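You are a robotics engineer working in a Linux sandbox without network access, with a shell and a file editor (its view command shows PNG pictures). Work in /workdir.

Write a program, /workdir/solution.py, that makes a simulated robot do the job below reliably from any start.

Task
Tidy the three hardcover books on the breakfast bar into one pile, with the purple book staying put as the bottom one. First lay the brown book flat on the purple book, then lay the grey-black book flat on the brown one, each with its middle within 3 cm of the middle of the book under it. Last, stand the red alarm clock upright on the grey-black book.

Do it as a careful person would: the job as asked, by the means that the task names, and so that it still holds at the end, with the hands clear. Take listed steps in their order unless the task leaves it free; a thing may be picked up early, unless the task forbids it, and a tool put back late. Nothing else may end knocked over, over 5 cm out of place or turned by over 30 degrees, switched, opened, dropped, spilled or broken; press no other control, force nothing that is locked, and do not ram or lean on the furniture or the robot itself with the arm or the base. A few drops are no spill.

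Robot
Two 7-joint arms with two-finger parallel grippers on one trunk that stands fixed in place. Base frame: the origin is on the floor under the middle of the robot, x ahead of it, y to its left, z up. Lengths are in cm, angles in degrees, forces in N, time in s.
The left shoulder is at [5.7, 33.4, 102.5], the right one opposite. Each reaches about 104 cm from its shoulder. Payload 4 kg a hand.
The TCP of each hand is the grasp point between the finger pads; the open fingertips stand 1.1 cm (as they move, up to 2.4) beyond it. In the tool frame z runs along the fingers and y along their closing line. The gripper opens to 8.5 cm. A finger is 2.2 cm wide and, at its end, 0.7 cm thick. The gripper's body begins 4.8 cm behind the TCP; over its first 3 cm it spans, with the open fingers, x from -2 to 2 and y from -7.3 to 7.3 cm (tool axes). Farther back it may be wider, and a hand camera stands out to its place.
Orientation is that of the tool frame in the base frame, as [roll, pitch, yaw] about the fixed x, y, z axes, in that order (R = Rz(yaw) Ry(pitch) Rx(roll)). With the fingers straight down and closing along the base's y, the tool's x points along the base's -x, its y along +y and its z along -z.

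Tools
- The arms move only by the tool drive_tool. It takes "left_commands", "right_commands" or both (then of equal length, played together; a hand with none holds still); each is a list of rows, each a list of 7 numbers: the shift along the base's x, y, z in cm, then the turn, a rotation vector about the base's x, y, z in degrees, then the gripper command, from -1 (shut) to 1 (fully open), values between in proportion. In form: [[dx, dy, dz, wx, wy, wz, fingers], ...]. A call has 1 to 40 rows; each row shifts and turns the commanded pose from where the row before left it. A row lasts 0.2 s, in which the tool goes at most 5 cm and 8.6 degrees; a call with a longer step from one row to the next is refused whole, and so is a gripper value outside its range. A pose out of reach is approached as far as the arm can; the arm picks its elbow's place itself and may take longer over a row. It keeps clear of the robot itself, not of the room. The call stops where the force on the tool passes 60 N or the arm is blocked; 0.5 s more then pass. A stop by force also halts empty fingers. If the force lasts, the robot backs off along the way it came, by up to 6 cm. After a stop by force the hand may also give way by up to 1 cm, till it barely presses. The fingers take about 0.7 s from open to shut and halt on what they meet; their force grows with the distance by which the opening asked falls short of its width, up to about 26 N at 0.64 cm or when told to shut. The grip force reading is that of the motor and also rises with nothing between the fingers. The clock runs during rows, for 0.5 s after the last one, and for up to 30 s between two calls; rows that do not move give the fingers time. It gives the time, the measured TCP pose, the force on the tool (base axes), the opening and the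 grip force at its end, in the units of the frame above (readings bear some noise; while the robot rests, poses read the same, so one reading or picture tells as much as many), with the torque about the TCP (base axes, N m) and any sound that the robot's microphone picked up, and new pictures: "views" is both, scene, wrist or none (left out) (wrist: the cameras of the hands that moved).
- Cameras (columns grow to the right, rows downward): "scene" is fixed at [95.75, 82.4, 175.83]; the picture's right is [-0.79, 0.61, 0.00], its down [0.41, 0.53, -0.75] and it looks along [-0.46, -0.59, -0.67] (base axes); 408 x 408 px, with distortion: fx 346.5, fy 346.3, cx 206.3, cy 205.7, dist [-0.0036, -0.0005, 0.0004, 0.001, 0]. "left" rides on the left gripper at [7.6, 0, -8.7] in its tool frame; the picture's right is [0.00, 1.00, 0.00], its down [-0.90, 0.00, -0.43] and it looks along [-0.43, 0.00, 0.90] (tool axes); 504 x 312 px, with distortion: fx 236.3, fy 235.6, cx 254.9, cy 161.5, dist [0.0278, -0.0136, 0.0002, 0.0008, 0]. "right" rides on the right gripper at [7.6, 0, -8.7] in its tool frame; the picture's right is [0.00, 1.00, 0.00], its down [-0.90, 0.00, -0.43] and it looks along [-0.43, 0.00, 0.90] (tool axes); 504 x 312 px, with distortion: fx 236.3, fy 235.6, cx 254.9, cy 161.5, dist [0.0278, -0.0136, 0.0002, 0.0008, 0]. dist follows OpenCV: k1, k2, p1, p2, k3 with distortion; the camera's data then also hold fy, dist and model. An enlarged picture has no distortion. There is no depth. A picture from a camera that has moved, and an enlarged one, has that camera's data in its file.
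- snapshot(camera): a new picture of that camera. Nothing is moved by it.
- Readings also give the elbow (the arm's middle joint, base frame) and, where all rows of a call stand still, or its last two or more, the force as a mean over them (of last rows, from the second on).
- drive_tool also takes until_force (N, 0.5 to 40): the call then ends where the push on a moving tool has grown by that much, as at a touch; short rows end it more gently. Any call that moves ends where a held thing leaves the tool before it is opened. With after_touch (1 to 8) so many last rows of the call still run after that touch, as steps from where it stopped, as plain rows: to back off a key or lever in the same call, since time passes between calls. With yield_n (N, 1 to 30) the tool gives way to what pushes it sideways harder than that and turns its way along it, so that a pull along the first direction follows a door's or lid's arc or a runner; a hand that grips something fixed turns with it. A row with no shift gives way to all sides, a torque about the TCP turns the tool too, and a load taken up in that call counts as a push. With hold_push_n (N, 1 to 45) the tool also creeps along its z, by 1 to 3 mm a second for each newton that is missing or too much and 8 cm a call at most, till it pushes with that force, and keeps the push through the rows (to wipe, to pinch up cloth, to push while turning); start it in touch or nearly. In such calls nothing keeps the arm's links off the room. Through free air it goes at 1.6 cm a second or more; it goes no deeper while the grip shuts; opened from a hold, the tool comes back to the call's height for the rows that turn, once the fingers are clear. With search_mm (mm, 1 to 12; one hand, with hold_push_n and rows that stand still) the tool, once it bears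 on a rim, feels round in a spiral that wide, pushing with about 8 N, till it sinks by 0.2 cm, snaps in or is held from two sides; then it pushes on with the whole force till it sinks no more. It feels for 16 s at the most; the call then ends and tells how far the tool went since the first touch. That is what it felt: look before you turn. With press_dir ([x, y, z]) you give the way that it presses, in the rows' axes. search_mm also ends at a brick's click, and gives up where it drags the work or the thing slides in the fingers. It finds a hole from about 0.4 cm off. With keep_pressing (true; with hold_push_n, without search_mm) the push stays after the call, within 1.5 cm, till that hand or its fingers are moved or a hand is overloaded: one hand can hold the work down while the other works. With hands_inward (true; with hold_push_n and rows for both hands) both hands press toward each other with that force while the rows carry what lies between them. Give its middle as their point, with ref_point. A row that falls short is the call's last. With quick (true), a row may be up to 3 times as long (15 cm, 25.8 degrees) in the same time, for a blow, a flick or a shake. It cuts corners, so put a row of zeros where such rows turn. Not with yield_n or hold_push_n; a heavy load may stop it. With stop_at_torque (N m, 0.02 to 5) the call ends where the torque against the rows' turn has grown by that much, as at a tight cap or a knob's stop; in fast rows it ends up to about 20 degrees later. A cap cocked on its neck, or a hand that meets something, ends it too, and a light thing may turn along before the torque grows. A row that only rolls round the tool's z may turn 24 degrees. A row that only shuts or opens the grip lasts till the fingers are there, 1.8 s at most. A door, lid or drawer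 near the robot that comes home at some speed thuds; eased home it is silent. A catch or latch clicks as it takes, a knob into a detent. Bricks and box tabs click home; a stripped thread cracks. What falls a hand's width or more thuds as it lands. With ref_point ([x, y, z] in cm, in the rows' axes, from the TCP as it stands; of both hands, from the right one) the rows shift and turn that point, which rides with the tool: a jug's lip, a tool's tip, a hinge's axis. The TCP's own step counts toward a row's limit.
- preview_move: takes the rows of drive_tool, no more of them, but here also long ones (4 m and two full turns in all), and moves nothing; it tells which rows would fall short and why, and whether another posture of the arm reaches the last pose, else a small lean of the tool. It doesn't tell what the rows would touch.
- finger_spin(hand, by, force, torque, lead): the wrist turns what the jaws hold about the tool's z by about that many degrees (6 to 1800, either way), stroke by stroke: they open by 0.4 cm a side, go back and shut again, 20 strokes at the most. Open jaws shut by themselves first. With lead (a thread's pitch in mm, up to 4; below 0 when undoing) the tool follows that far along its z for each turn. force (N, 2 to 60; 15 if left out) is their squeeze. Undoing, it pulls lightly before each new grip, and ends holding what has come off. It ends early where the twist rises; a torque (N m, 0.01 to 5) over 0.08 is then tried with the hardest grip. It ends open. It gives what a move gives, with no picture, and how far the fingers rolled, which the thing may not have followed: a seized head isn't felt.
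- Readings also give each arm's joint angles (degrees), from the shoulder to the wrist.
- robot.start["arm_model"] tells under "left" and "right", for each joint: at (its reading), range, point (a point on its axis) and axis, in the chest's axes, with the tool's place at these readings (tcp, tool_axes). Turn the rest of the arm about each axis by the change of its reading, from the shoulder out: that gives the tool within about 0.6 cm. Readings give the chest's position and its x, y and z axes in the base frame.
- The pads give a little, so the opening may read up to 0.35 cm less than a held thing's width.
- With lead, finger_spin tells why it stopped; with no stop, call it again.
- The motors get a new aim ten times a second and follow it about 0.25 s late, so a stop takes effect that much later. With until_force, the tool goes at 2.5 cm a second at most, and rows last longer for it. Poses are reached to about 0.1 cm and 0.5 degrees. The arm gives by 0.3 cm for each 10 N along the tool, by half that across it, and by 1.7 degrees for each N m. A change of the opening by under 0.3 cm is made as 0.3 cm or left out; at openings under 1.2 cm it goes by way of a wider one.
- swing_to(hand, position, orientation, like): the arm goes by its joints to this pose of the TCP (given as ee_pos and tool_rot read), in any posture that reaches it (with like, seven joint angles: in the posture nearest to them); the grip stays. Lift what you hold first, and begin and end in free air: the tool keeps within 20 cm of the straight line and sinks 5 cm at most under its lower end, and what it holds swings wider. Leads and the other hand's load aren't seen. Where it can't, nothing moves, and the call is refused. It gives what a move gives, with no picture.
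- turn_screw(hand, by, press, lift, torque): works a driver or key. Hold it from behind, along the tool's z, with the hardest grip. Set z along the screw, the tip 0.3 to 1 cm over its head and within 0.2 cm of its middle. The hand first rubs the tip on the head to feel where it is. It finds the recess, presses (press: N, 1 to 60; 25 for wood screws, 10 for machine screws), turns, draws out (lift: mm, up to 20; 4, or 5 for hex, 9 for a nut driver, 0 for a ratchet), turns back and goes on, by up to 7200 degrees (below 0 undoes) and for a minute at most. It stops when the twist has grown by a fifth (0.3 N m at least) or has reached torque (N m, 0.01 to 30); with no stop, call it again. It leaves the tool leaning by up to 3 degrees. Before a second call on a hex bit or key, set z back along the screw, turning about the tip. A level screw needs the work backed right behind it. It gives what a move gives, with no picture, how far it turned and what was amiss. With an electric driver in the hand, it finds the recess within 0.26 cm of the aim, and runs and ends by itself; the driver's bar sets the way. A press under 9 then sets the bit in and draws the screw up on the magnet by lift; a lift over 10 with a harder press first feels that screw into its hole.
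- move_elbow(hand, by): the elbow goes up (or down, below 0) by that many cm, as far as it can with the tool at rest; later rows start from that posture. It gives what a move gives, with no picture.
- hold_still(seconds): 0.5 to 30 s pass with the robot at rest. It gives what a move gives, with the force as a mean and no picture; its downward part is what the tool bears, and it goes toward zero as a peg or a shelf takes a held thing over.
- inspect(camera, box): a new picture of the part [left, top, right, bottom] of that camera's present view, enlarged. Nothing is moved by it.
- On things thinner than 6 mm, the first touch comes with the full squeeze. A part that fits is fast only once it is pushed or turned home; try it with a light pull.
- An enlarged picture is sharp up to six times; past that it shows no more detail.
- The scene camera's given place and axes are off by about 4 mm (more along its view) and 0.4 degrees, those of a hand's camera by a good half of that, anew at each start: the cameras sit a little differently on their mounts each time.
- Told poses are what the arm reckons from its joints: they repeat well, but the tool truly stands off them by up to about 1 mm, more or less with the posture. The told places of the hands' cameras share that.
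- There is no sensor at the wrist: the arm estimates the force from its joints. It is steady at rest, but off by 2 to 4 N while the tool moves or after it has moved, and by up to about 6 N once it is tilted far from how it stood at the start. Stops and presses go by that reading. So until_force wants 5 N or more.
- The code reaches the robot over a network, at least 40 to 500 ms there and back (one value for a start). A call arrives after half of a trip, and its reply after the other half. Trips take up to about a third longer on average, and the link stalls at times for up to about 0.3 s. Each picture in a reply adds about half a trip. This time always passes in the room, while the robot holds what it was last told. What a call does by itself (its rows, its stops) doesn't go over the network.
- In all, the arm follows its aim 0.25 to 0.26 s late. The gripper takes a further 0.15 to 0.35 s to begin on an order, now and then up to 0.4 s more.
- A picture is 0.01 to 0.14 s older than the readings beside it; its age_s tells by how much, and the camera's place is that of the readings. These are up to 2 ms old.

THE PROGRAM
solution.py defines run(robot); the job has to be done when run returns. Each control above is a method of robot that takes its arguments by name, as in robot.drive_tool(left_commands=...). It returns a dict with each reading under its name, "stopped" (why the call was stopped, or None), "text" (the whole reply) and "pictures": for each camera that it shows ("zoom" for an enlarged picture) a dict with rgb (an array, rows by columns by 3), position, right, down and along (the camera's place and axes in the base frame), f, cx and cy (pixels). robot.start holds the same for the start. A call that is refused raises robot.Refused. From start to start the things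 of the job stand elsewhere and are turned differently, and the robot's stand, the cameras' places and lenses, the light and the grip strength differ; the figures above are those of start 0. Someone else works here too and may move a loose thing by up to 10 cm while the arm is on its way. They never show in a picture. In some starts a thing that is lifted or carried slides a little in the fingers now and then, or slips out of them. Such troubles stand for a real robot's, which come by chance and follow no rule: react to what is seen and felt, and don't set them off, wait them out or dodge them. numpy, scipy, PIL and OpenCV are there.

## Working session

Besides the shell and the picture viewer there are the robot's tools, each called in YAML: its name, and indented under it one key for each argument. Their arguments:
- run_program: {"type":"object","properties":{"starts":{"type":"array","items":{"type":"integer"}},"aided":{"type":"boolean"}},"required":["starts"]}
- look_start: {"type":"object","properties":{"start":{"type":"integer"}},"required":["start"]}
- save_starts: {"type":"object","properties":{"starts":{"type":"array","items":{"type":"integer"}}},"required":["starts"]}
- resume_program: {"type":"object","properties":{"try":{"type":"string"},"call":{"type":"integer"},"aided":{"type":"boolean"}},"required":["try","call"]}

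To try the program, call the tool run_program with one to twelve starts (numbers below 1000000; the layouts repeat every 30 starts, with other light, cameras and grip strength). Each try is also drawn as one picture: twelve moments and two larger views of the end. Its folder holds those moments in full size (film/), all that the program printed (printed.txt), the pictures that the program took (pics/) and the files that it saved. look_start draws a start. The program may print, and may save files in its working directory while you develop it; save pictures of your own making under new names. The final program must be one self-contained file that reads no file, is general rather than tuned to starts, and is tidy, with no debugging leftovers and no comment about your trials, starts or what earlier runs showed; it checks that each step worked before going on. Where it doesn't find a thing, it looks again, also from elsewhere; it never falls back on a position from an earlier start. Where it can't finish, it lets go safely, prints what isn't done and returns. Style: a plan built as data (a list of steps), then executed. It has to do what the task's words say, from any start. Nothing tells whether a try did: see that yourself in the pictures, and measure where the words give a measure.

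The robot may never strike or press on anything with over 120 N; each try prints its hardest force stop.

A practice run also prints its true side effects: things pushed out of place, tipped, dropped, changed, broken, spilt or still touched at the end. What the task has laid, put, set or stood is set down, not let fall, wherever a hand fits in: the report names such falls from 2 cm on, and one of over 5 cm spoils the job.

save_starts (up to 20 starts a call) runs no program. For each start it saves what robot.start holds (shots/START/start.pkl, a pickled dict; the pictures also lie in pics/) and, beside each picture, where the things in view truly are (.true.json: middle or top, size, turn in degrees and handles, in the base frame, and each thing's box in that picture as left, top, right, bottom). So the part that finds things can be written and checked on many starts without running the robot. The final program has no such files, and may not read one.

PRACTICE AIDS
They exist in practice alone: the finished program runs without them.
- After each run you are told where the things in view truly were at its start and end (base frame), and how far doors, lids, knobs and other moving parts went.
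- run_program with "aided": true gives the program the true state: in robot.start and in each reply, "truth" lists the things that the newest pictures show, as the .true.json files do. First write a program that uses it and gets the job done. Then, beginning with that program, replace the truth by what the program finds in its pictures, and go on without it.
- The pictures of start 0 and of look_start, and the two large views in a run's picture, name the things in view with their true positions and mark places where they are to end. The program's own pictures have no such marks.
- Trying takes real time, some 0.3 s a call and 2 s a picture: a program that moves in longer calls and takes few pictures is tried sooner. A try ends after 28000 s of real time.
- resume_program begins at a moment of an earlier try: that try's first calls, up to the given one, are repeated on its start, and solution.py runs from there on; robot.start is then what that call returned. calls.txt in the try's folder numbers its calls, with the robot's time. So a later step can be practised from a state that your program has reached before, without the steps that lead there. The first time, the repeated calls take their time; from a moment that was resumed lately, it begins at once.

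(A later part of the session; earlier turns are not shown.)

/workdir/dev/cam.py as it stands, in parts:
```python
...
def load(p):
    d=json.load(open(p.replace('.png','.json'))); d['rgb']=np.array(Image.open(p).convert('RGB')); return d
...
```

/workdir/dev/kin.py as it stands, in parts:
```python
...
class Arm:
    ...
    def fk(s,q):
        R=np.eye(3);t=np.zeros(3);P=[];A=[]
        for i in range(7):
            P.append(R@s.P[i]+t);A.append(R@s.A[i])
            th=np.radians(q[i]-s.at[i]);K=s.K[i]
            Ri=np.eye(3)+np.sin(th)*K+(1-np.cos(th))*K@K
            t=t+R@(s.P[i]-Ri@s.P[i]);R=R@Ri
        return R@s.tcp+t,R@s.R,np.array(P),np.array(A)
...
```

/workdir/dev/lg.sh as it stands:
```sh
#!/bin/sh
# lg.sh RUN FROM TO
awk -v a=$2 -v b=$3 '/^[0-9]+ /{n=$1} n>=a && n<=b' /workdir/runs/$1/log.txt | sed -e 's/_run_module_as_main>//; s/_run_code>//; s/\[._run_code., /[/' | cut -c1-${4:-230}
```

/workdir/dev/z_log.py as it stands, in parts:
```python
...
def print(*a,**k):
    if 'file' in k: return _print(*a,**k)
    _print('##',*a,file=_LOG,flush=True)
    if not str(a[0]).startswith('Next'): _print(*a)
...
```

```bash
cd /workdir; sh dev/lg.sh 023_start19 8 110 220 | grep -v 'snap\|book \|clock '; cat dev/kin.py
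```

```text
9 t=26.5 survey>views_from>take_posts left n=1 p=[63.39, 27.44, 123.99] r=[179.9, -30.1, 0.0] F=[0.5, -0.3, 0.1] gap=8.53 q=[4, 16, -5, 59, 6, 75, -9] 
9 t=26.5 survey>views_from>take_posts right n=1 p=[63.39, -12.58, 124.01] r=[179.8, -30.3, 0.4] F=[-1.1, -1.5, -0.7] gap=8.53 q=[19, 24, -13, 49, 20, 81, -28] 
12 t=31.9 lay_book>slide_book>move right n=3 p=[63.33, -22.5, 124.02] r=[-156.9, -28.1, -11.2] F=[-2.9, -1.3, -1.0] gap=8.53 q=[-10, 16, -18, 63, -10, 69, -10] 
13 t=34.2 lay_book>slide_book>move left n=6 p=[77.38, 34.57, 109.71] r=[179.8, -30.1, 0.0] F=[-0.6, 1.0, -0.4] gap=8.53 q=[-4, 36, -5, 55, 2, 59, 0] 
14 t=35.9 lay_book>slide_book>move left n=3 p=[82.39, 34.56, 100.87] r=[-179.9, -30.0, 0.0] F=[0.4, 0.6, -0.6] gap=8.53 q=[-4, 45, -6, 53, 5, 52, -1] 
15 t=39.5 lay_book>slide_book>feel left n=13 p=[82.4, 34.49, 94.62] r=[-179.9, -30.0, 0.0] F=[0.3, -0.4, 1.8] gap=8.53 q=[-4, 48, -5, 60, 5, 42, -1] 
16 t=41.7 lay_book>slide_book>feel left n=6 p=[79.82, 34.51, 94.87] r=[-179.9, -30.2, 0.0] F=[3.5, 0.1, -0.7] gap=8.53 q=[-4, 44, -5, 68, 5, 39, -2] 
17 t=43.0 lay_book>slide_book>move left n=1 p=[80.35, 34.53, 94.72] r=[-179.9, -30.0, 0.0] F=[-1.4, -0.6, -1.6] gap=8.53 q=[-4, 45, -5, 66, 5, 40, -2] 
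18 t=44.4 lay_book>slide_book>move left n=2 p=[80.34, 34.52, 100.8] r=[-179.9, -30.0, 0.0] F=[1.3, 0.5, -1.5] gap=8.53 q=[-4, 42, -6, 59, 4, 49, -1] 
19 t=46.9 stand_back left n=7 p=[76.34, 34.54, 110.78] r=[-179.9, -30.0, 0.0] F=[0.4, -0.2, 0.0] gap=8.53 q=[-4, 34, -6, 56, 4, 60, 0] 
20 t=49.0 survey>views_from>take_posts left n=5 p=[63.21, 27.36, 123.92] r=[-179.8, -30.1, -0.1] F=[0.7, -0.7, -1.6] gap=8.53 q=[4, 16, -6, 60, 7, 75, -9] 
20 t=49.0 survey>views_from>take_posts right n=5 p=[63.37, -12.53, 123.98] r=[-179.7, -30.2, -0.1] F=[-0.7, -1.3, -0.3] gap=8.53 q=[19, 24, -13, 49, 20, 81, -28] 
23 t=52.2 lay_book>move left n=1 p=[63.3, 23.73, 123.98] r=[-179.8, -30.0, 0.0] F=[-0.5, 0.0, -1.4] gap=8.53 q=[9, 18, -6, 58, 9, 76, -14] 
24 t=57.0 lay_book>take_book>move right n=15 p=[55.95, 31.21, 93.28] r=[90.2, 0.0, 109.8] F=[-4.6, -1.9, -1.0] gap=5.84 q=[74, 68, 10, 76, 120, 61, -64] 
26 t=60.0 lay_book>take_book>move right n=2 p=[59.64, 32.75, 93.21] r=[90.1, 0.3, 110.4] F=[-4.7, -2.8, 0.8] gap=5.84 q=[71, 70, 10, 69, 121, 57, -62] 
28 t=63.7 lay_book>take_book>feel right n=9 p=[63.44, 34.18, 93.21] r=[90.1, 0.3, 110.4] F=[-5.7, -3.4, -2.0] gap=5.84 q=[68, 73, 11, 60, 120, 53, -58] 
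29 t=66.9 lay_book>take_book>open_to right n=4 p=[63.46, 34.22, 93.24] r=[90.9, 0.1, 110.4] F=[-6.1, -3.2, -2.0] gap=3.36 q=[68, 73, 10, 60, 120, 52, -57] 
30 t=68.5 lay_book>take_book>move right n=3 p=[61.7, 34.27, 93.29] r=[91.1, 0.0, 110.4] F=[-3.9, -3.3, -7.6] gap=3.36 q=[69, 72, 10, 63, 119, 53, -58] 
31 t=72.4 lay_book>take_book>open_to right n=4 p=[61.79, 34.27, 93.3] r=[90.0, 0.1, 110.4] F=[-4.2, -3.1, -0.9] gap=5.84 q=[69, 72, 10, 62, 120, 54, -58] 
33 t=75.0 lay_book>take_book>feel right n=4 p=[63.41, 34.55, 93.2] r=[90.0, 0.2, 110.3] F=[-6.3, -1.8, -0.5] gap=5.84 q=[68, 74, 10, 59, 120, 52, -57] 
34 t=78.1 lay_book>take_book>open_to right n=4 p=[63.34, 34.55, 93.14] r=[90.7, 0.1, 110.4] F=[-4.8, -1.4, -1.5] gap=3.36 q=[68, 73, 10, 60, 119, 52, -57] 
35 t=80.5 bring_book>carry>move right n=4 p=[63.24, 34.26, 93.94] r=[93.0, 1.5, 110.6] F=[-6.1, -3.3, -6.0] gap=3.36 q=[68, 71, 10, 62, 118, 50, -53] STOP  the arm was blocked; the commanded pose is n
36 t=83.3 bring_book>carry>move right n=9 p=[63.18, 34.36, 95.42] r=[91.1, 2.1, 110.1] F=[-3.5, -2.0, -9.1] gap=3.36 q=[68, 70, 10, 61, 118, 51, -53] 
37 t=86.5 bring_book>carry>move right n=8 p=[63.13, 34.31, 95.14] r=[91.5, 2.3, 110.1] F=[-3.4, -2.2, -7.3] gap=3.36 q=[68, 70, 10, 61, 118, 51, -52] STOP  the arm was blocked; the commanded pose is n
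## Trouble: the right hand did not get where it was sent
38 t=89.6 stand_back>set_down>feel right n=40 p=[63.15, 34.35, 93.16] r=[90.1, 1.1, 110.2] F=[-4.2, -3.5, -5.7] gap=3.36 q=[68, 73, 11, 60, 120, 53, -56] STOP  the force on the tool changed by as much as 
39 t=91.4 stand_back>set_down>feel right n=34 p=[63.13, 34.33, 93.05] r=[89.9, 0.9, 110.2] F=[-4.8, -3.3, -4.5] gap=3.36 q=[68, 74, 11, 60, 120, 53, -57] STOP  the force on the tool changed by as much as 
40 t=94.5 stand_back>open_to right n=4 p=[63.11, 34.31, 92.87] r=[91.3, 2.1, 110.2] F=[-3.9, -3.5, 0.2] gap=4.83 q=[68, 73, 11, 60, 118, 52, -55] 
41 t=96.2 stand_back right n=4 p=[56.25, 31.85, 93.17] r=[91.3, 2.1, 110.3] F=[-3.6, -1.1, -0.5] gap=4.83 q=[74, 68, 10, 75, 120, 59, -61] 
42 t=100.4 stand_back right n=15 p=[63.32, -12.57, 123.89] r=[179.7, -30.2, -0.2] F=[-0.5, -0.3, -0.5] gap=4.83 q=[21, 24, -10, 49, 19, 81, -28] 
43 t=102.2 survey>views_from>take_posts left n=1 p=[63.25, 27.39, 123.96] r=[-179.9, -30.0, 0.0] F=[-0.6, -1.2, -0.6] gap=8.53 q=[4, 16, -6, 59, 6, 75, -9] 
43 t=102.2 survey>views_from>take_posts right n=1 p=[63.31, -12.55, 123.84] r=[179.9, -30.1, -0.2] F=[-1.4, -0.9, -0.8] gap=8.53 q=[21, 24, -10, 49, 19, 81, -28] 
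46 t=105.4 lay_book>move left n=1 p=[63.27, 23.54, 124.02] r=[-179.8, -30.0, 0.0] F=[-0.1, 0.8, 0.3] gap=8.53 q=[9, 18, -6, 58, 10, 76, -14] 
47 t=110.3 lay_book>take_book>move right n=15 p=[55.86, 30.86, 93.2] r=[89.6, -0.5, 114.3] F=[-4.3, -2.4, -2.2] gap=5.84 q=[73, 66, 10, 81, 128, 61, -72] 
49 t=113.3 lay_book>take_book>move right n=2 p=[59.46, 32.76, 93.14] r=[89.6, -0.5, 114.9] F=[-5.9, -1.4, -2.0] gap=5.84 q=[70, 69, 11, 74, 129, 57, -70] 
51 t=117.0 lay_book>take_book>feel right n=9 p=[63.03, 34.41, 93.05] r=[89.7, -0.4, 114.9] F=[-6.4, -2.9, -0.5] gap=5.84 q=[67, 72, 11, 65, 129, 52, -66] 
52 t=119.4 lay_book>take_book>open_to right n=4 p=[62.99, 34.41, 93.03] r=[89.7, -0.3, 114.9] F=[-5.2, -2.3, -0.4] gap=3.36 q=[67, 72, 11, 65, 128, 52, -66] 
53 t=121.7 bring_book>carry>move right n=4 p=[62.91, 34.15, 94.0] r=[92.1, 1.5, 114.9] F=[-3.9, -2.9, -7.4] gap=3.36 q=[67, 69, 11, 67, 127, 49, -62] STOP  the arm was blocked; the commanded pose is n
54 t=124.7 bring_book>carry>move right n=9 p=[63.01, 34.31, 96.58] r=[90.6, 0.7, 114.8] F=[-4.8, -3.6, -9.3] gap=3.36 q=[67, 68, 11, 67, 127, 50, -62] 
55 t=127.4 bring_book>carry>move right n=8 p=[63.07, 34.3, 96.94] r=[90.4, 0.5, 114.8] F=[-4.8, -2.9, -9.1] gap=3.36 q=[67, 67, 11, 67, 127, 50, -62] 
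## Trouble: the right hand did not get where it was sent
56 t=132.9 stand_back>set_down>feel right n=40 p=[63.11, 34.39, 92.99] r=[89.2, 0.1, 114.7] F=[-4.0, -1.6, -3.4] gap=3.36 q=[67, 72, 11, 64, 129, 53, -65] STOP  the force on the tool changed by as much as 
57 t=134.9 stand_back>set_down>feel right n=27 p=[63.12, 34.4, 92.94] r=[88.5, 0.4, 114.7] F=[-5.2, -1.3, -1.9] gap=3.36 q=[67, 73, 11, 64, 129, 53, -66] STOP  the force on the tool changed by as much as 
58 t=137.5 stand_back>open_to right n=4 p=[63.11, 34.4, 92.91] r=[88.4, 0.5, 114.7] F=[-4.8, -1.4, -0.8] gap=4.83 q=[67, 73, 11, 64, 129, 54, -66] 
59 t=139.3 stand_back right n=4 p=[56.67, 31.33, 92.91] r=[89.4, 0.0, 114.8] F=[-4.1, -0.8, -0.3] gap=4.83 q=[72, 67, 10, 80, 130, 61, -71] 
60 t=144.1 stand_back right n=15 p=[63.57, -12.65, 123.91] r=[179.5, -29.6, -0.8] F=[-3.0, -1.0, 0.0] gap=4.83 q=[20, 25, -12, 47, 20, 83, -29] 
61 t=146.6 survey>views_from>take_posts left n=1 p=[63.29, 27.5, 123.91] r=[-179.9, -30.0, -0.1] F=[-0.9, -2.5, -0.1] gap=8.53 q=[4, 16, -6, 59, 6, 75, -9] 
61 t=146.6 survey>views_from>take_posts right n=1 p=[63.56, -12.63, 123.97] r=[179.5, -29.6, -0.8] F=[-2.3, -0.6, -0.2] gap=8.53 q=[20, 25, -12, 47, 20, 83, -29] 
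64 t=150.2 lay_book>move left n=1 p=[63.26, 23.6, 123.99] r=[-179.8, -30.1, 0.0] F=[0.3, -0.4, -1.3] gap=8.53 q=[9, 17, -6, 58, 9, 76, -14] 
65 t=154.3 lay_book>take_book>move right n=15 p=[55.96, 30.91, 93.13] r=[89.2, -0.5, 113.7] F=[-5.4, -2.6, -0.2] gap=5.84 q=[73, 67, 11, 80, 127, 62, -72] 
67 t=156.6 lay_book>take_book>move right n=2 p=[59.72, 32.55, 93.13] r=[89.3, -0.7, 114.2] F=[-6.9, -3.6, -0.8] gap=5.84 q=[70, 69, 11, 73, 129, 57, -70] 
69 t=160.8 lay_book>take_book>feel right n=8 p=[63.33, 34.27, 93.29] r=[89.3, -0.7, 114.3] F=[-6.6, -1.8, -1.0] gap=5.84 q=[67, 72, 11, 64, 128, 52, -66] 
70 t=164.1 lay_book>take_book>open_to right n=4 p=[63.3, 34.23, 93.22] r=[89.8, -0.9, 114.4] F=[-4.9, -0.8, -7.8] gap=3.36 q=[67, 72, 11, 65, 128, 52, -66] 
71 t=166.4 bring_book>carry>move right n=4 p=[63.24, 33.94, 93.97] r=[92.7, 0.5, 114.3] F=[-4.1, -2.6, -7.3] gap=3.36 q=[67, 69, 10, 66, 126, 49, -62] STOP  the arm was blocked; the commanded pose is n
72 t=169.4 bring_book>carry>move right n=9 p=[63.08, 34.14, 96.69] r=[90.1, 1.0, 114.5] F=[-6.8, -3.0, -9.7] gap=3.36 q=[67, 68, 11, 67, 127, 50, -62] 
73 t=172.0 bring_book>carry>move right n=8 p=[63.11, 34.21, 97.92] r=[89.3, 0.4, 114.5] F=[-5.1, -3.3, -8.8] gap=3.36 q=[67, 67, 11, 67, 127, 50, -62] 
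75 t=174.1 bring_book>carry>move right n=1 p=[62.61, 34.18, 97.89] r=[89.3, 0.5, 114.4] F=[-4.8, -2.9, -7.9] gap=3.36 q=[68, 67, 11, 67, 127, 51, -62] 
76 t=176.9 bring_book>carry>move right n=5 p=[62.6, 27.36, 97.95] r=[89.2, 0.3, 114.5] F=[-3.9, -2.6, -7.8] gap=3.36 q=[66, 61, 12, 83, 136, 56, -74] 
77 t=180.8 bring_book>carry>move right n=14 p=[62.54, 7.41, 97.99] r=[89.4, 0.5, 114.7] F=[-5.3, -1.1, -7.9] gap=3.36 q=[54, 52, 14, 117, 159, 76, -96] 
78 t=181.9 bring_book>carry>move right n=1 p=[61.03, 7.43, 97.97] r=[89.2, 0.5, 114.7] F=[-4.1, -3.3, -6.4] gap=3.36 q=[55, 52, 14, 119, 158, 78, -96] 
80 t=186.1 lay_book>set_down>feel right n=10 p=[61.06, 7.38, 95.95] r=[88.7, 0.4, 114.7] F=[-4.5, -2.0, -2.5] gap=3.36 q=[55, 56, 14, 118, 157, 81, -97] STOP  the force on the tool changed by as much as 
81 t=187.5 lay_book>set_down>feel right n=2 p=[61.02, 7.4, 95.83] r=[88.5, 0.5, 114.7] F=[-7.4, -2.6, 3.0] gap=3.36 q=[55, 56, 14, 118, 157, 81, -97] 
## Trouble: nothing bears the brown book
82 t=189.3 stand_back>set_down>feel right n=40 p=[61.01, 7.41, 95.81] r=[88.3, 0.6, 114.7] F=[-7.1, -2.6, -0.5] gap=3.36 q=[55, 56, 13, 118, 157, 81, -97] STOP  the force on the tool changed by as much as 
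83 t=190.9 stand_back>set_down>feel right n=40 p=[61.02, 7.4, 95.83] r=[88.4, 0.5, 114.8] F=[-5.0, -1.5, -0.7] gap=3.36 q=[55, 56, 13, 118, 157, 81, -97] STOP  the force on the tool changed by as much as 
84 t=193.8 stand_back>open_to right n=4 p=[61.01, 7.4, 95.81] r=[88.3, 0.6, 114.8] F=[-5.1, -2.4, -0.2] gap=4.83 q=[55, 56, 13, 118, 157, 82, -97] 
85 t=196.2 stand_back right n=3 p=[56.24, 5.09, 95.73] r=[89.3, 0.6, 114.8] F=[-5.1, -1.7, -1.7] gap=4.83 q=[57, 55, 11, 127, 155, 88, -98] 
86 t=200.5 stand_back right n=15 p=[63.34, -12.43, 123.93] r=[179.3, -30.0, 0.5] F=[-1.5, 0.3, 1.4] gap=4.83 q=[18, 24, -16, 48, 22, 82, -29] 
87 t=201.9 survey>views_from>take_posts left n=2 p=[63.27, 27.71, 123.96] r=[-179.9, -30.0, -0.1] F=[0.2, -2.0, -1.9] gap=8.53 q=[3, 16, -6, 59, 6, 75, -8] 
87 t=201.9 survey>views_from>take_posts right n=2 p=[63.34, -12.44, 123.91] r=[179.2, -30.1, 0.6] F=[-1.3, 0.5, 1.4] gap=8.53 q=[19, 24, -16, 48, 22, 82, -29] 
90 t=205.9 centre_book>slide_book>move right n=3 p=[63.19, -22.34, 123.93] r=[-158.2, -28.2, -10.5] F=[-1.8, -0.5, -0.2] gap=8.53 q=[-11, 16, -20, 63, -8, 69, -11] 
91 t=208.4 centre_book>slide_book>move left n=7 p=[50.43, 7.14, 111.43] r=[-179.6, -40.1, -0.1] F=[-2.2, 0.2, -1.9] gap=8.53 q=[34, 8, -14, 99, 41, 52, -68] 
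92 t=210.0 centre_book>slide_book>move left n=3 p=[56.91, 7.28, 103.81] r=[-179.7, -39.9, 0.0] F=[-2.4, -1.3, -0.7] gap=8.53 q=[32, 18, -10, 100, 48, 39, -73] 
93 t=214.0 centre_book>slide_book>feel left n=15 p=[56.89, 7.26, 96.68] r=[-179.7, -40.0, -0.1] F=[-1.2, -1.1, -0.8] gap=8.53 q=[37, 24, -3, 108, 60, 30, -89] 
94 t=217.4 centre_book>slide_book>feel left n=12 p=[62.67, 7.24, 96.79] r=[-179.7, -40.0, -0.1] F=[-4.8, -1.2, 1.6] gap=8.53 q=[31, 29, -5, 99, 55, 30, -79] 
95 t=218.6 centre_book>slide_book>move left n=1 p=[62.08, 7.3, 96.74] r=[-179.7, -40.0, 0.0] F=[1.0, -0.6, -0.1] gap=8.53 q=[32, 28, -5, 100, 56, 30, -80] 
96 t=220.1 centre_book>slide_book>move left n=2 p=[62.1, 7.25, 103.79] r=[-179.7, -39.9, -0.1] F=[0.8, -3.0, -2.4] gap=8.53 q=[28, 23, -11, 93, 46, 39, -66] 
97 t=222.4 stand_back left n=6 p=[56.91, 7.24, 112.88] r=[-179.8, -40.0, 0.0] F=[-0.8, -0.5, -1.5] gap=8.53 q=[28, 14, -14, 89, 38, 52, -59] 
98 t=225.0 survey>views_from>take_posts left n=7 p=[63.16, 27.73, 123.95] r=[-179.8, -30.1, 0.0] F=[0.7, -0.7, -0.9] gap=8.53 q=[-2, 17, -14, 59, 10, 75, -11] 
98 t=225.0 survey>views_from>take_posts right n=7 p=[63.23, -12.39, 123.95] r=[179.0, -29.9, 0.4] F=[-2.2, -2.0, -0.6] gap=8.53 q=[19, 24, -15, 48, 22, 83, -29] 
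101 t=229.3 lay_book>move right n=1 p=[63.31, -10.01, 123.91] r=[179.0, -29.9, 0.4] F=[-2.5, -2.1, 0.7] gap=8.53 q=[22, 27, -15, 44, 24, 84, -31] 
102 t=234.1 lay_book>take_book>move left n=15 p=[55.44, -22.13, 93.07] r=[-89.8, -0.2, -89.7] F=[-0.1, -1.9, 0.3] gap=5.65 q=[71, 68, -1, 74, 105, 80, -54] 
104 t=236.3 lay_book>take_book>move left n=1 p=[59.42, -22.05, 93.14] r=[-90.0, 0.2, -89.3] F=[-1.9, -1.3, 0.1] gap=5.65 q=[68, 70, 0, 70, 106, 76, -52] 
106 t=240.7 lay_book>take_book>feel left n=9 p=[63.35, -22.13, 93.05] r=[-90.0, 0.2, -89.4] F=[-1.6, -2.7, 1.5] gap=5.65 q=[65, 71, 2, 65, 108, 72, -50] 
107 t=243.9 lay_book>take_book>open_to left n=4 p=[63.36, -22.13, 93.07] r=[-90.3, 0.2, -89.4] F=[-0.5, -2.2, 1.2] gap=3.15 q=[65, 71, 1, 66, 108, 72, -49] 
108 t=246.2 lay_book>take_book>move left n=3 p=[61.51, -22.11, 93.32] r=[-90.8, -0.1, -89.5] F=[0.1, -1.1, -7.0] gap=3.15 q=[66, 70, 1, 68, 107, 73, -50] 
109 t=249.6 lay_book>take_book>open_to left n=4 p=[61.42, -22.16, 93.12] r=[-90.0, 0.2, -89.5] F=[-1.1, -1.3, 1.1] gap=5.65 q=[67, 70, 1, 68, 107, 74, -51] 
import numpy as np, pickle
from scipy.spatial.transform import Rotation as Rot
def skew(a): return np.array([[0,-a[2],a[1]],[a[2],0,-a[0]],[-a[1],a[0],0]])
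class Arm:
    def __init__(s,start,h):
        m=start['arm_model'][h]; C=np.array(start['chest axes'],float).T; c=np.array(start['chest position'])
        s.at=np.array(m['at']); s.lim=np.array(m['range'])
        s.P=np.array(m['point'])@C.T+c; s.A=np.array(m['axis'])@C.T; s.A/=np.linalg.norm(s.A,axis=1)[:,None]
        s.tcp=C@np.array(m['tcp'])+c; s.R=C@np.array(m['tool_axes']).T
        s.K=[skew(a) for a in s.A]
    def fk(s,q):
        R=np.eye(3);t=np.zeros(3);P=[];A=[]
        for i in range(7):
            P.append(R@s.P[i]+t);A.append(R@s.A[i])
            th=np.radians(q[i]-s.at[i]);K=s.K[i]
            Ri=np.eye(3)+np.sin(th)*K+(1-np.cos(th))*K@K
            t=t+R@(s.P[i]-Ri@s.P[i]);R=R@Ri
        return R@s.tcp+t,R@s.R,np.array(P),np.array(A)
    def ik(s,p,R,q0,it=60,center=0.0):
        q=np.array(q0,float); mid=s.lim.mean(1); half=(s.lim[:,1]-s.lim[:,0])/2
        for k in range(it):
            t,T,P,A=s.fk(q)
            e=np.r_[p-t,30*Rot.from_matrix(R@T.T).as_rotvec()]
            J=np.vstack([np.cross(A,t-P).T,30*A.T])
            n=np.linalg.norm(e)
            if n>10:e*=10/n
            Ji=J.T@np.linalg.inv(J@J.T+1*np.eye(6))
            dq=np.degrees(Ji@e)
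            if center and k<it-8:
                u=(q-mid)/half
                dq+=(np.eye(7)-Ji@J)@(-center*u**7)
            q=np.clip(q+dq,s.lim[:,0],s.lim[:,1])
            if n<0.02 and not center:break
        return q,n
    def margin(s,q): return np.minimum(q-s.lim[:,0],s.lim[:,1]-q)
def tool(az,el,roll=0):
    # az: heading, el: degrees below the horizon; roll 0: camera on top; -90: camera to the left
    a,e=np.radians([az,el]); z=np.array([np.cos(a)*np.cos(e),np.sin(a)*np.cos(e),-np.sin(e)])
    y=np.array([-np.sin(a),np.cos(a),0]); x=np.cross(y,z)
    return np.c_[x,y,z]@Rot.from_euler('z',roll+180,degrees=True).as_matrix()
```

```bash
cd /workdir; ls shots | head -30; cat > dev/tq.py <<'E'
import re,glob,pickle,sys,numpy as np
sys.path.insert(0,'dev')
from kin import *
S=pickle.load(open('shots/0/start.pkl','rb'))
ARM={h:Arm(S,h) for h in('left','right')}
def torque(h,q,load=7.0,ahead=6):
    a=ARM[h]; t,T,P,A=a.fk(q)
    sh,el,wr=P[1],P[3],P[5]
    z=T[:,2]
    pts=[(1.16,sh+(el-sh)*0.24),(1.16,sh+(el-sh)*0.78),(0.93,el+(wr-el)*0.24),(0.68,el+(wr-el)*0.87),(0.68,wr+4.5*z),(0.5,wr+13.5*z),(1.0,t-9*z),(load/9.81,t+ahead*z)]
    tau=sum(np.cross((p-sh)/100,[0,0,-9.81*m]) for m,p in pts)
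    return abs(tau@A[1]),np.linalg.norm((wr-sh)[:2]),np.linalg.norm((t-sh)[:2])
if __name__=='__main__':
  print(ARM['right'].fk([68,70,10,61,118,51,-53])[2])
  out=[]
  for f in sorted(glob.glob('runs/02*/log.txt')+glob.glob('runs/01*/log.txt')):
    L=open(f).read().split('\n'); prev=''
    for l in L:
        m=re.match(r'(\d+) t=\S+ (\S+) (left|right) n=(\d+) p=(\[.*?\]) r=(\[.*?\]) F=(\[.*?\]) gap=(\S+) q=(\[.*?\])(.*)',l)
        if not m: continue
        if 'carry' in m[2] and 'carry' not in prev and 'open_to' in prev:
            q=eval(m[9]); g=float(m[8])
            out.append((*np.round(torque(m[3],q,8 if g>3.27 else 6),1),f[5:-8],m[1],m[3],m[5],m[6],q,g,m[10][:30]))
        prev=m[2]
  for o in sorted(out)[::-1][:45]: print(*o)
E
python3 dev/tq.py
```

```text
0
1
10
11
12
13
14
15
16
17
18
19
2
3
4
5
6
7
8
9
[[  5.9934     -33.0012      89.63      ]
 [  6.48986641 -33.20150256 102.47      ]
 [ 14.4902697  -15.11306665 109.66242893]
 [ 21.32619878   3.48306123 116.75807558]
 [ 29.56195701  17.06766391 103.24038815]
 [ 34.04197175  23.80960738  96.41301892]
 [ 49.75470934  29.57411405  96.06944898]]
35.4 63.1 88.1 023_start30 42 right [63.12, 34.21, 93.82] [91.6, 0.0, 110.3] [68, 72, 10, 61, 119, 51, -56] 3.36  STOP  the arm was blocked; th
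35.4 62.2 88.6 023_start30 85 right [63.04, 34.95, 93.95] [92.1, -0.4, 114.7] [67, 70, 10, 64, 126, 49, -62] 3.36  STOP  the arm was blocked; th
35.3 62.8 87.8 023_start19 35 right [63.24, 34.26, 93.94] [93.0, 1.5, 110.6] [68, 71, 10, 62, 118, 50, -53] 3.36  STOP  the arm was blocked; th
35.3 62.1 88.5 023_start30 102 right [62.91, 34.75, 93.66] [91.0, 0.2, 114.5] [68, 71, 12, 64, 126, 50, -63] 3.36  STOP  the arm was blocked; th
35.2 62.8 87.6 023_start30 24 right [63.11, 34.22, 94.03] [92.7, 0.9, 110.3] [67, 71, 9, 62, 118, 51, -54] 3.36  STOP  the arm was blocked; th
35.1 61.9 88.1 023_start30 119 right [63.29, 34.35, 94.38] [92.3, 1.5, 113.9] [68, 70, 12, 65, 124, 48, -60] 3.36  STOP  the arm was blocked; th
35.1 61.6 87.9 023_start19 71 right [63.24, 33.94, 93.97] [92.7, 0.5, 114.3] [67, 69, 10, 66, 126, 49, -62] 3.36  STOP  the arm was blocked; th
34.9 61.6 87.9 023_start30 136 right [63.0, 34.32, 94.19] [92.1, 1.7, 114.2] [68, 69, 12, 66, 125, 49, -61] 3.36  STOP  the arm was blocked; th
34.9 61.2 87.7 023_start19 53 right [62.91, 34.15, 94.0] [92.1, 1.5, 114.9] [67, 69, 11, 67, 127, 49, -62] 3.36  STOP  the arm was blocked; th
34.8 63.7 85.2 023_start18 24 right [58.3, 34.63, 97.1] [90.9, 0.7, 104.8] [71, 69, 4, 60, 111, 61, -45] 3.37  
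34.7 63.4 85.1 023_start13 24 right [58.11, 34.23, 97.91] [90.7, 0.0, 104.8] [71, 68, 3, 61, 112, 61, -46] 3.35  
34.5 62.2 85.3 023_start6 45 right [58.66, 34.27, 98.12] [90.7, 0.0, 108.3] [70, 66, 4, 65, 116, 58, -50] 3.36  
34.3 61.4 85.2 023_start6 24 right [58.66, 34.34, 98.2] [90.5, -0.2, 109.9] [69, 66, 4, 67, 119, 58, -52] 4.16  
33.9 62.1 82.3 023_start35 24 right [53.91, 34.23, 98.16] [90.2, -0.4, 104.4] [72, 67, -2, 65, 113, 68, -46] 3.37  
33.6 61.1 83.3 023_start16 45 right [63.54, 27.56, 98.1] [90.1, 0.3, 100.3] [67, 66, 7, 68, 113, 60, -51] 3.34  
33.5 61.4 81.5 023_start2 24 right [58.58, 29.4, 97.99] [90.3, 0.1, 99.7] [69, 66, 1, 67, 111, 67, -48] 3.35  
33.4 61.4 81.6 023_start15 45 right [58.63, 29.66, 98.22] [90.2, 0.2, 99.6] [71, 66, 4, 67, 109, 65, -48] 3.36  
33.2 62.8 78.7 023_start14 66 right [53.23, 29.97, 98.18] [90.3, -0.2, 94.7] [73, 67, -3, 63, 105, 76, -42] 3.37  
33.1 62.4 78.4 023_start14 45 right [53.39, 29.88, 97.99] [90.5, -0.1, 95.0] [73, 67, -3, 64, 105, 76, -43] 4.22  
32.9 63.3 86.6 023_start16 84 left [63.6, -31.88, 101.32] [-89.9, 0.0, -104.9] [68, 65, 10, 62, 112, 54, -48] 3.15  
32.7 61.8 77.9 023_start17 24 right [58.33, 24.79, 98.26] [90.1, -0.1, 90.0] [69, 66, -1, 66, 104, 75, -44] 3.35  
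32.6 63.5 83.1 023_start17 63 left [58.32, -32.07, 101.31] [-89.9, 0.0, -99.7] [70, 66, 0, 61, 108, 66, -40] 3.15  
32.2 64.5 80.3 023_start34 63 left [53.87, -31.72, 101.47] [-90.2, -0.2, -94.9] [73, 66, -3, 58, 104, 75, -36] 3.17  
32.0 63.5 79.5 023_start2 63 left [58.67, -26.83, 101.38] [-89.9, 0.0, -90.5] [67, 66, -6, 61, 107, 77, -38] 3.16  
31.9 63.9 79.4 023_start15 84 left [58.27, -27.09, 101.35] [-90.1, 0.4, -89.7] [69, 66, -4, 60, 104, 76, -36] 3.19  
31.8 59.9 74.7 023_start34 24 right [54.07, 24.58, 98.27] [90.4, 0.1, 90.0] [70, 65, -6, 71, 106, 82, -45] 3.36  
31.1 62.2 76.4 023_start14 105 left [53.2, -27.01, 101.44] [-89.9, -0.2, -90.2] [70, 64, -11, 65, 108, 84, -39] 3.17  
31.1 61.2 79.3 023_start19 113 left [63.39, -22.07, 101.37] [-90.2, 0.1, -89.6] [65, 62, 2, 68, 106, 70, -43] 3.15  
30.8 61.5 76.0 023_start6 85 left [58.61, -22.03, 101.39] [-90.2, -0.1, -85.5] [66, 63, -7, 67, 105, 81, -40] 3.15  
30.7 61.5 75.8 023_start13 63 left [58.33, -22.2, 101.62] [-90.3, 0.0, -85.2] [67, 63, -5, 67, 103, 80, -40] 3.16  
30.5 62.5 72.3 023_start35 63 left [53.26, -21.8, 101.47] [-90.4, 0.2, -80.4] [68, 65, -15, 64, 104, 93, -37] 3.16  
30.4 60.8 75.2 023_start18 64 left [58.05, -21.76, 101.47] [-90.3, 0.3, -85.7] [67, 62, -6, 69, 104, 81, -41] 3.16  
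```

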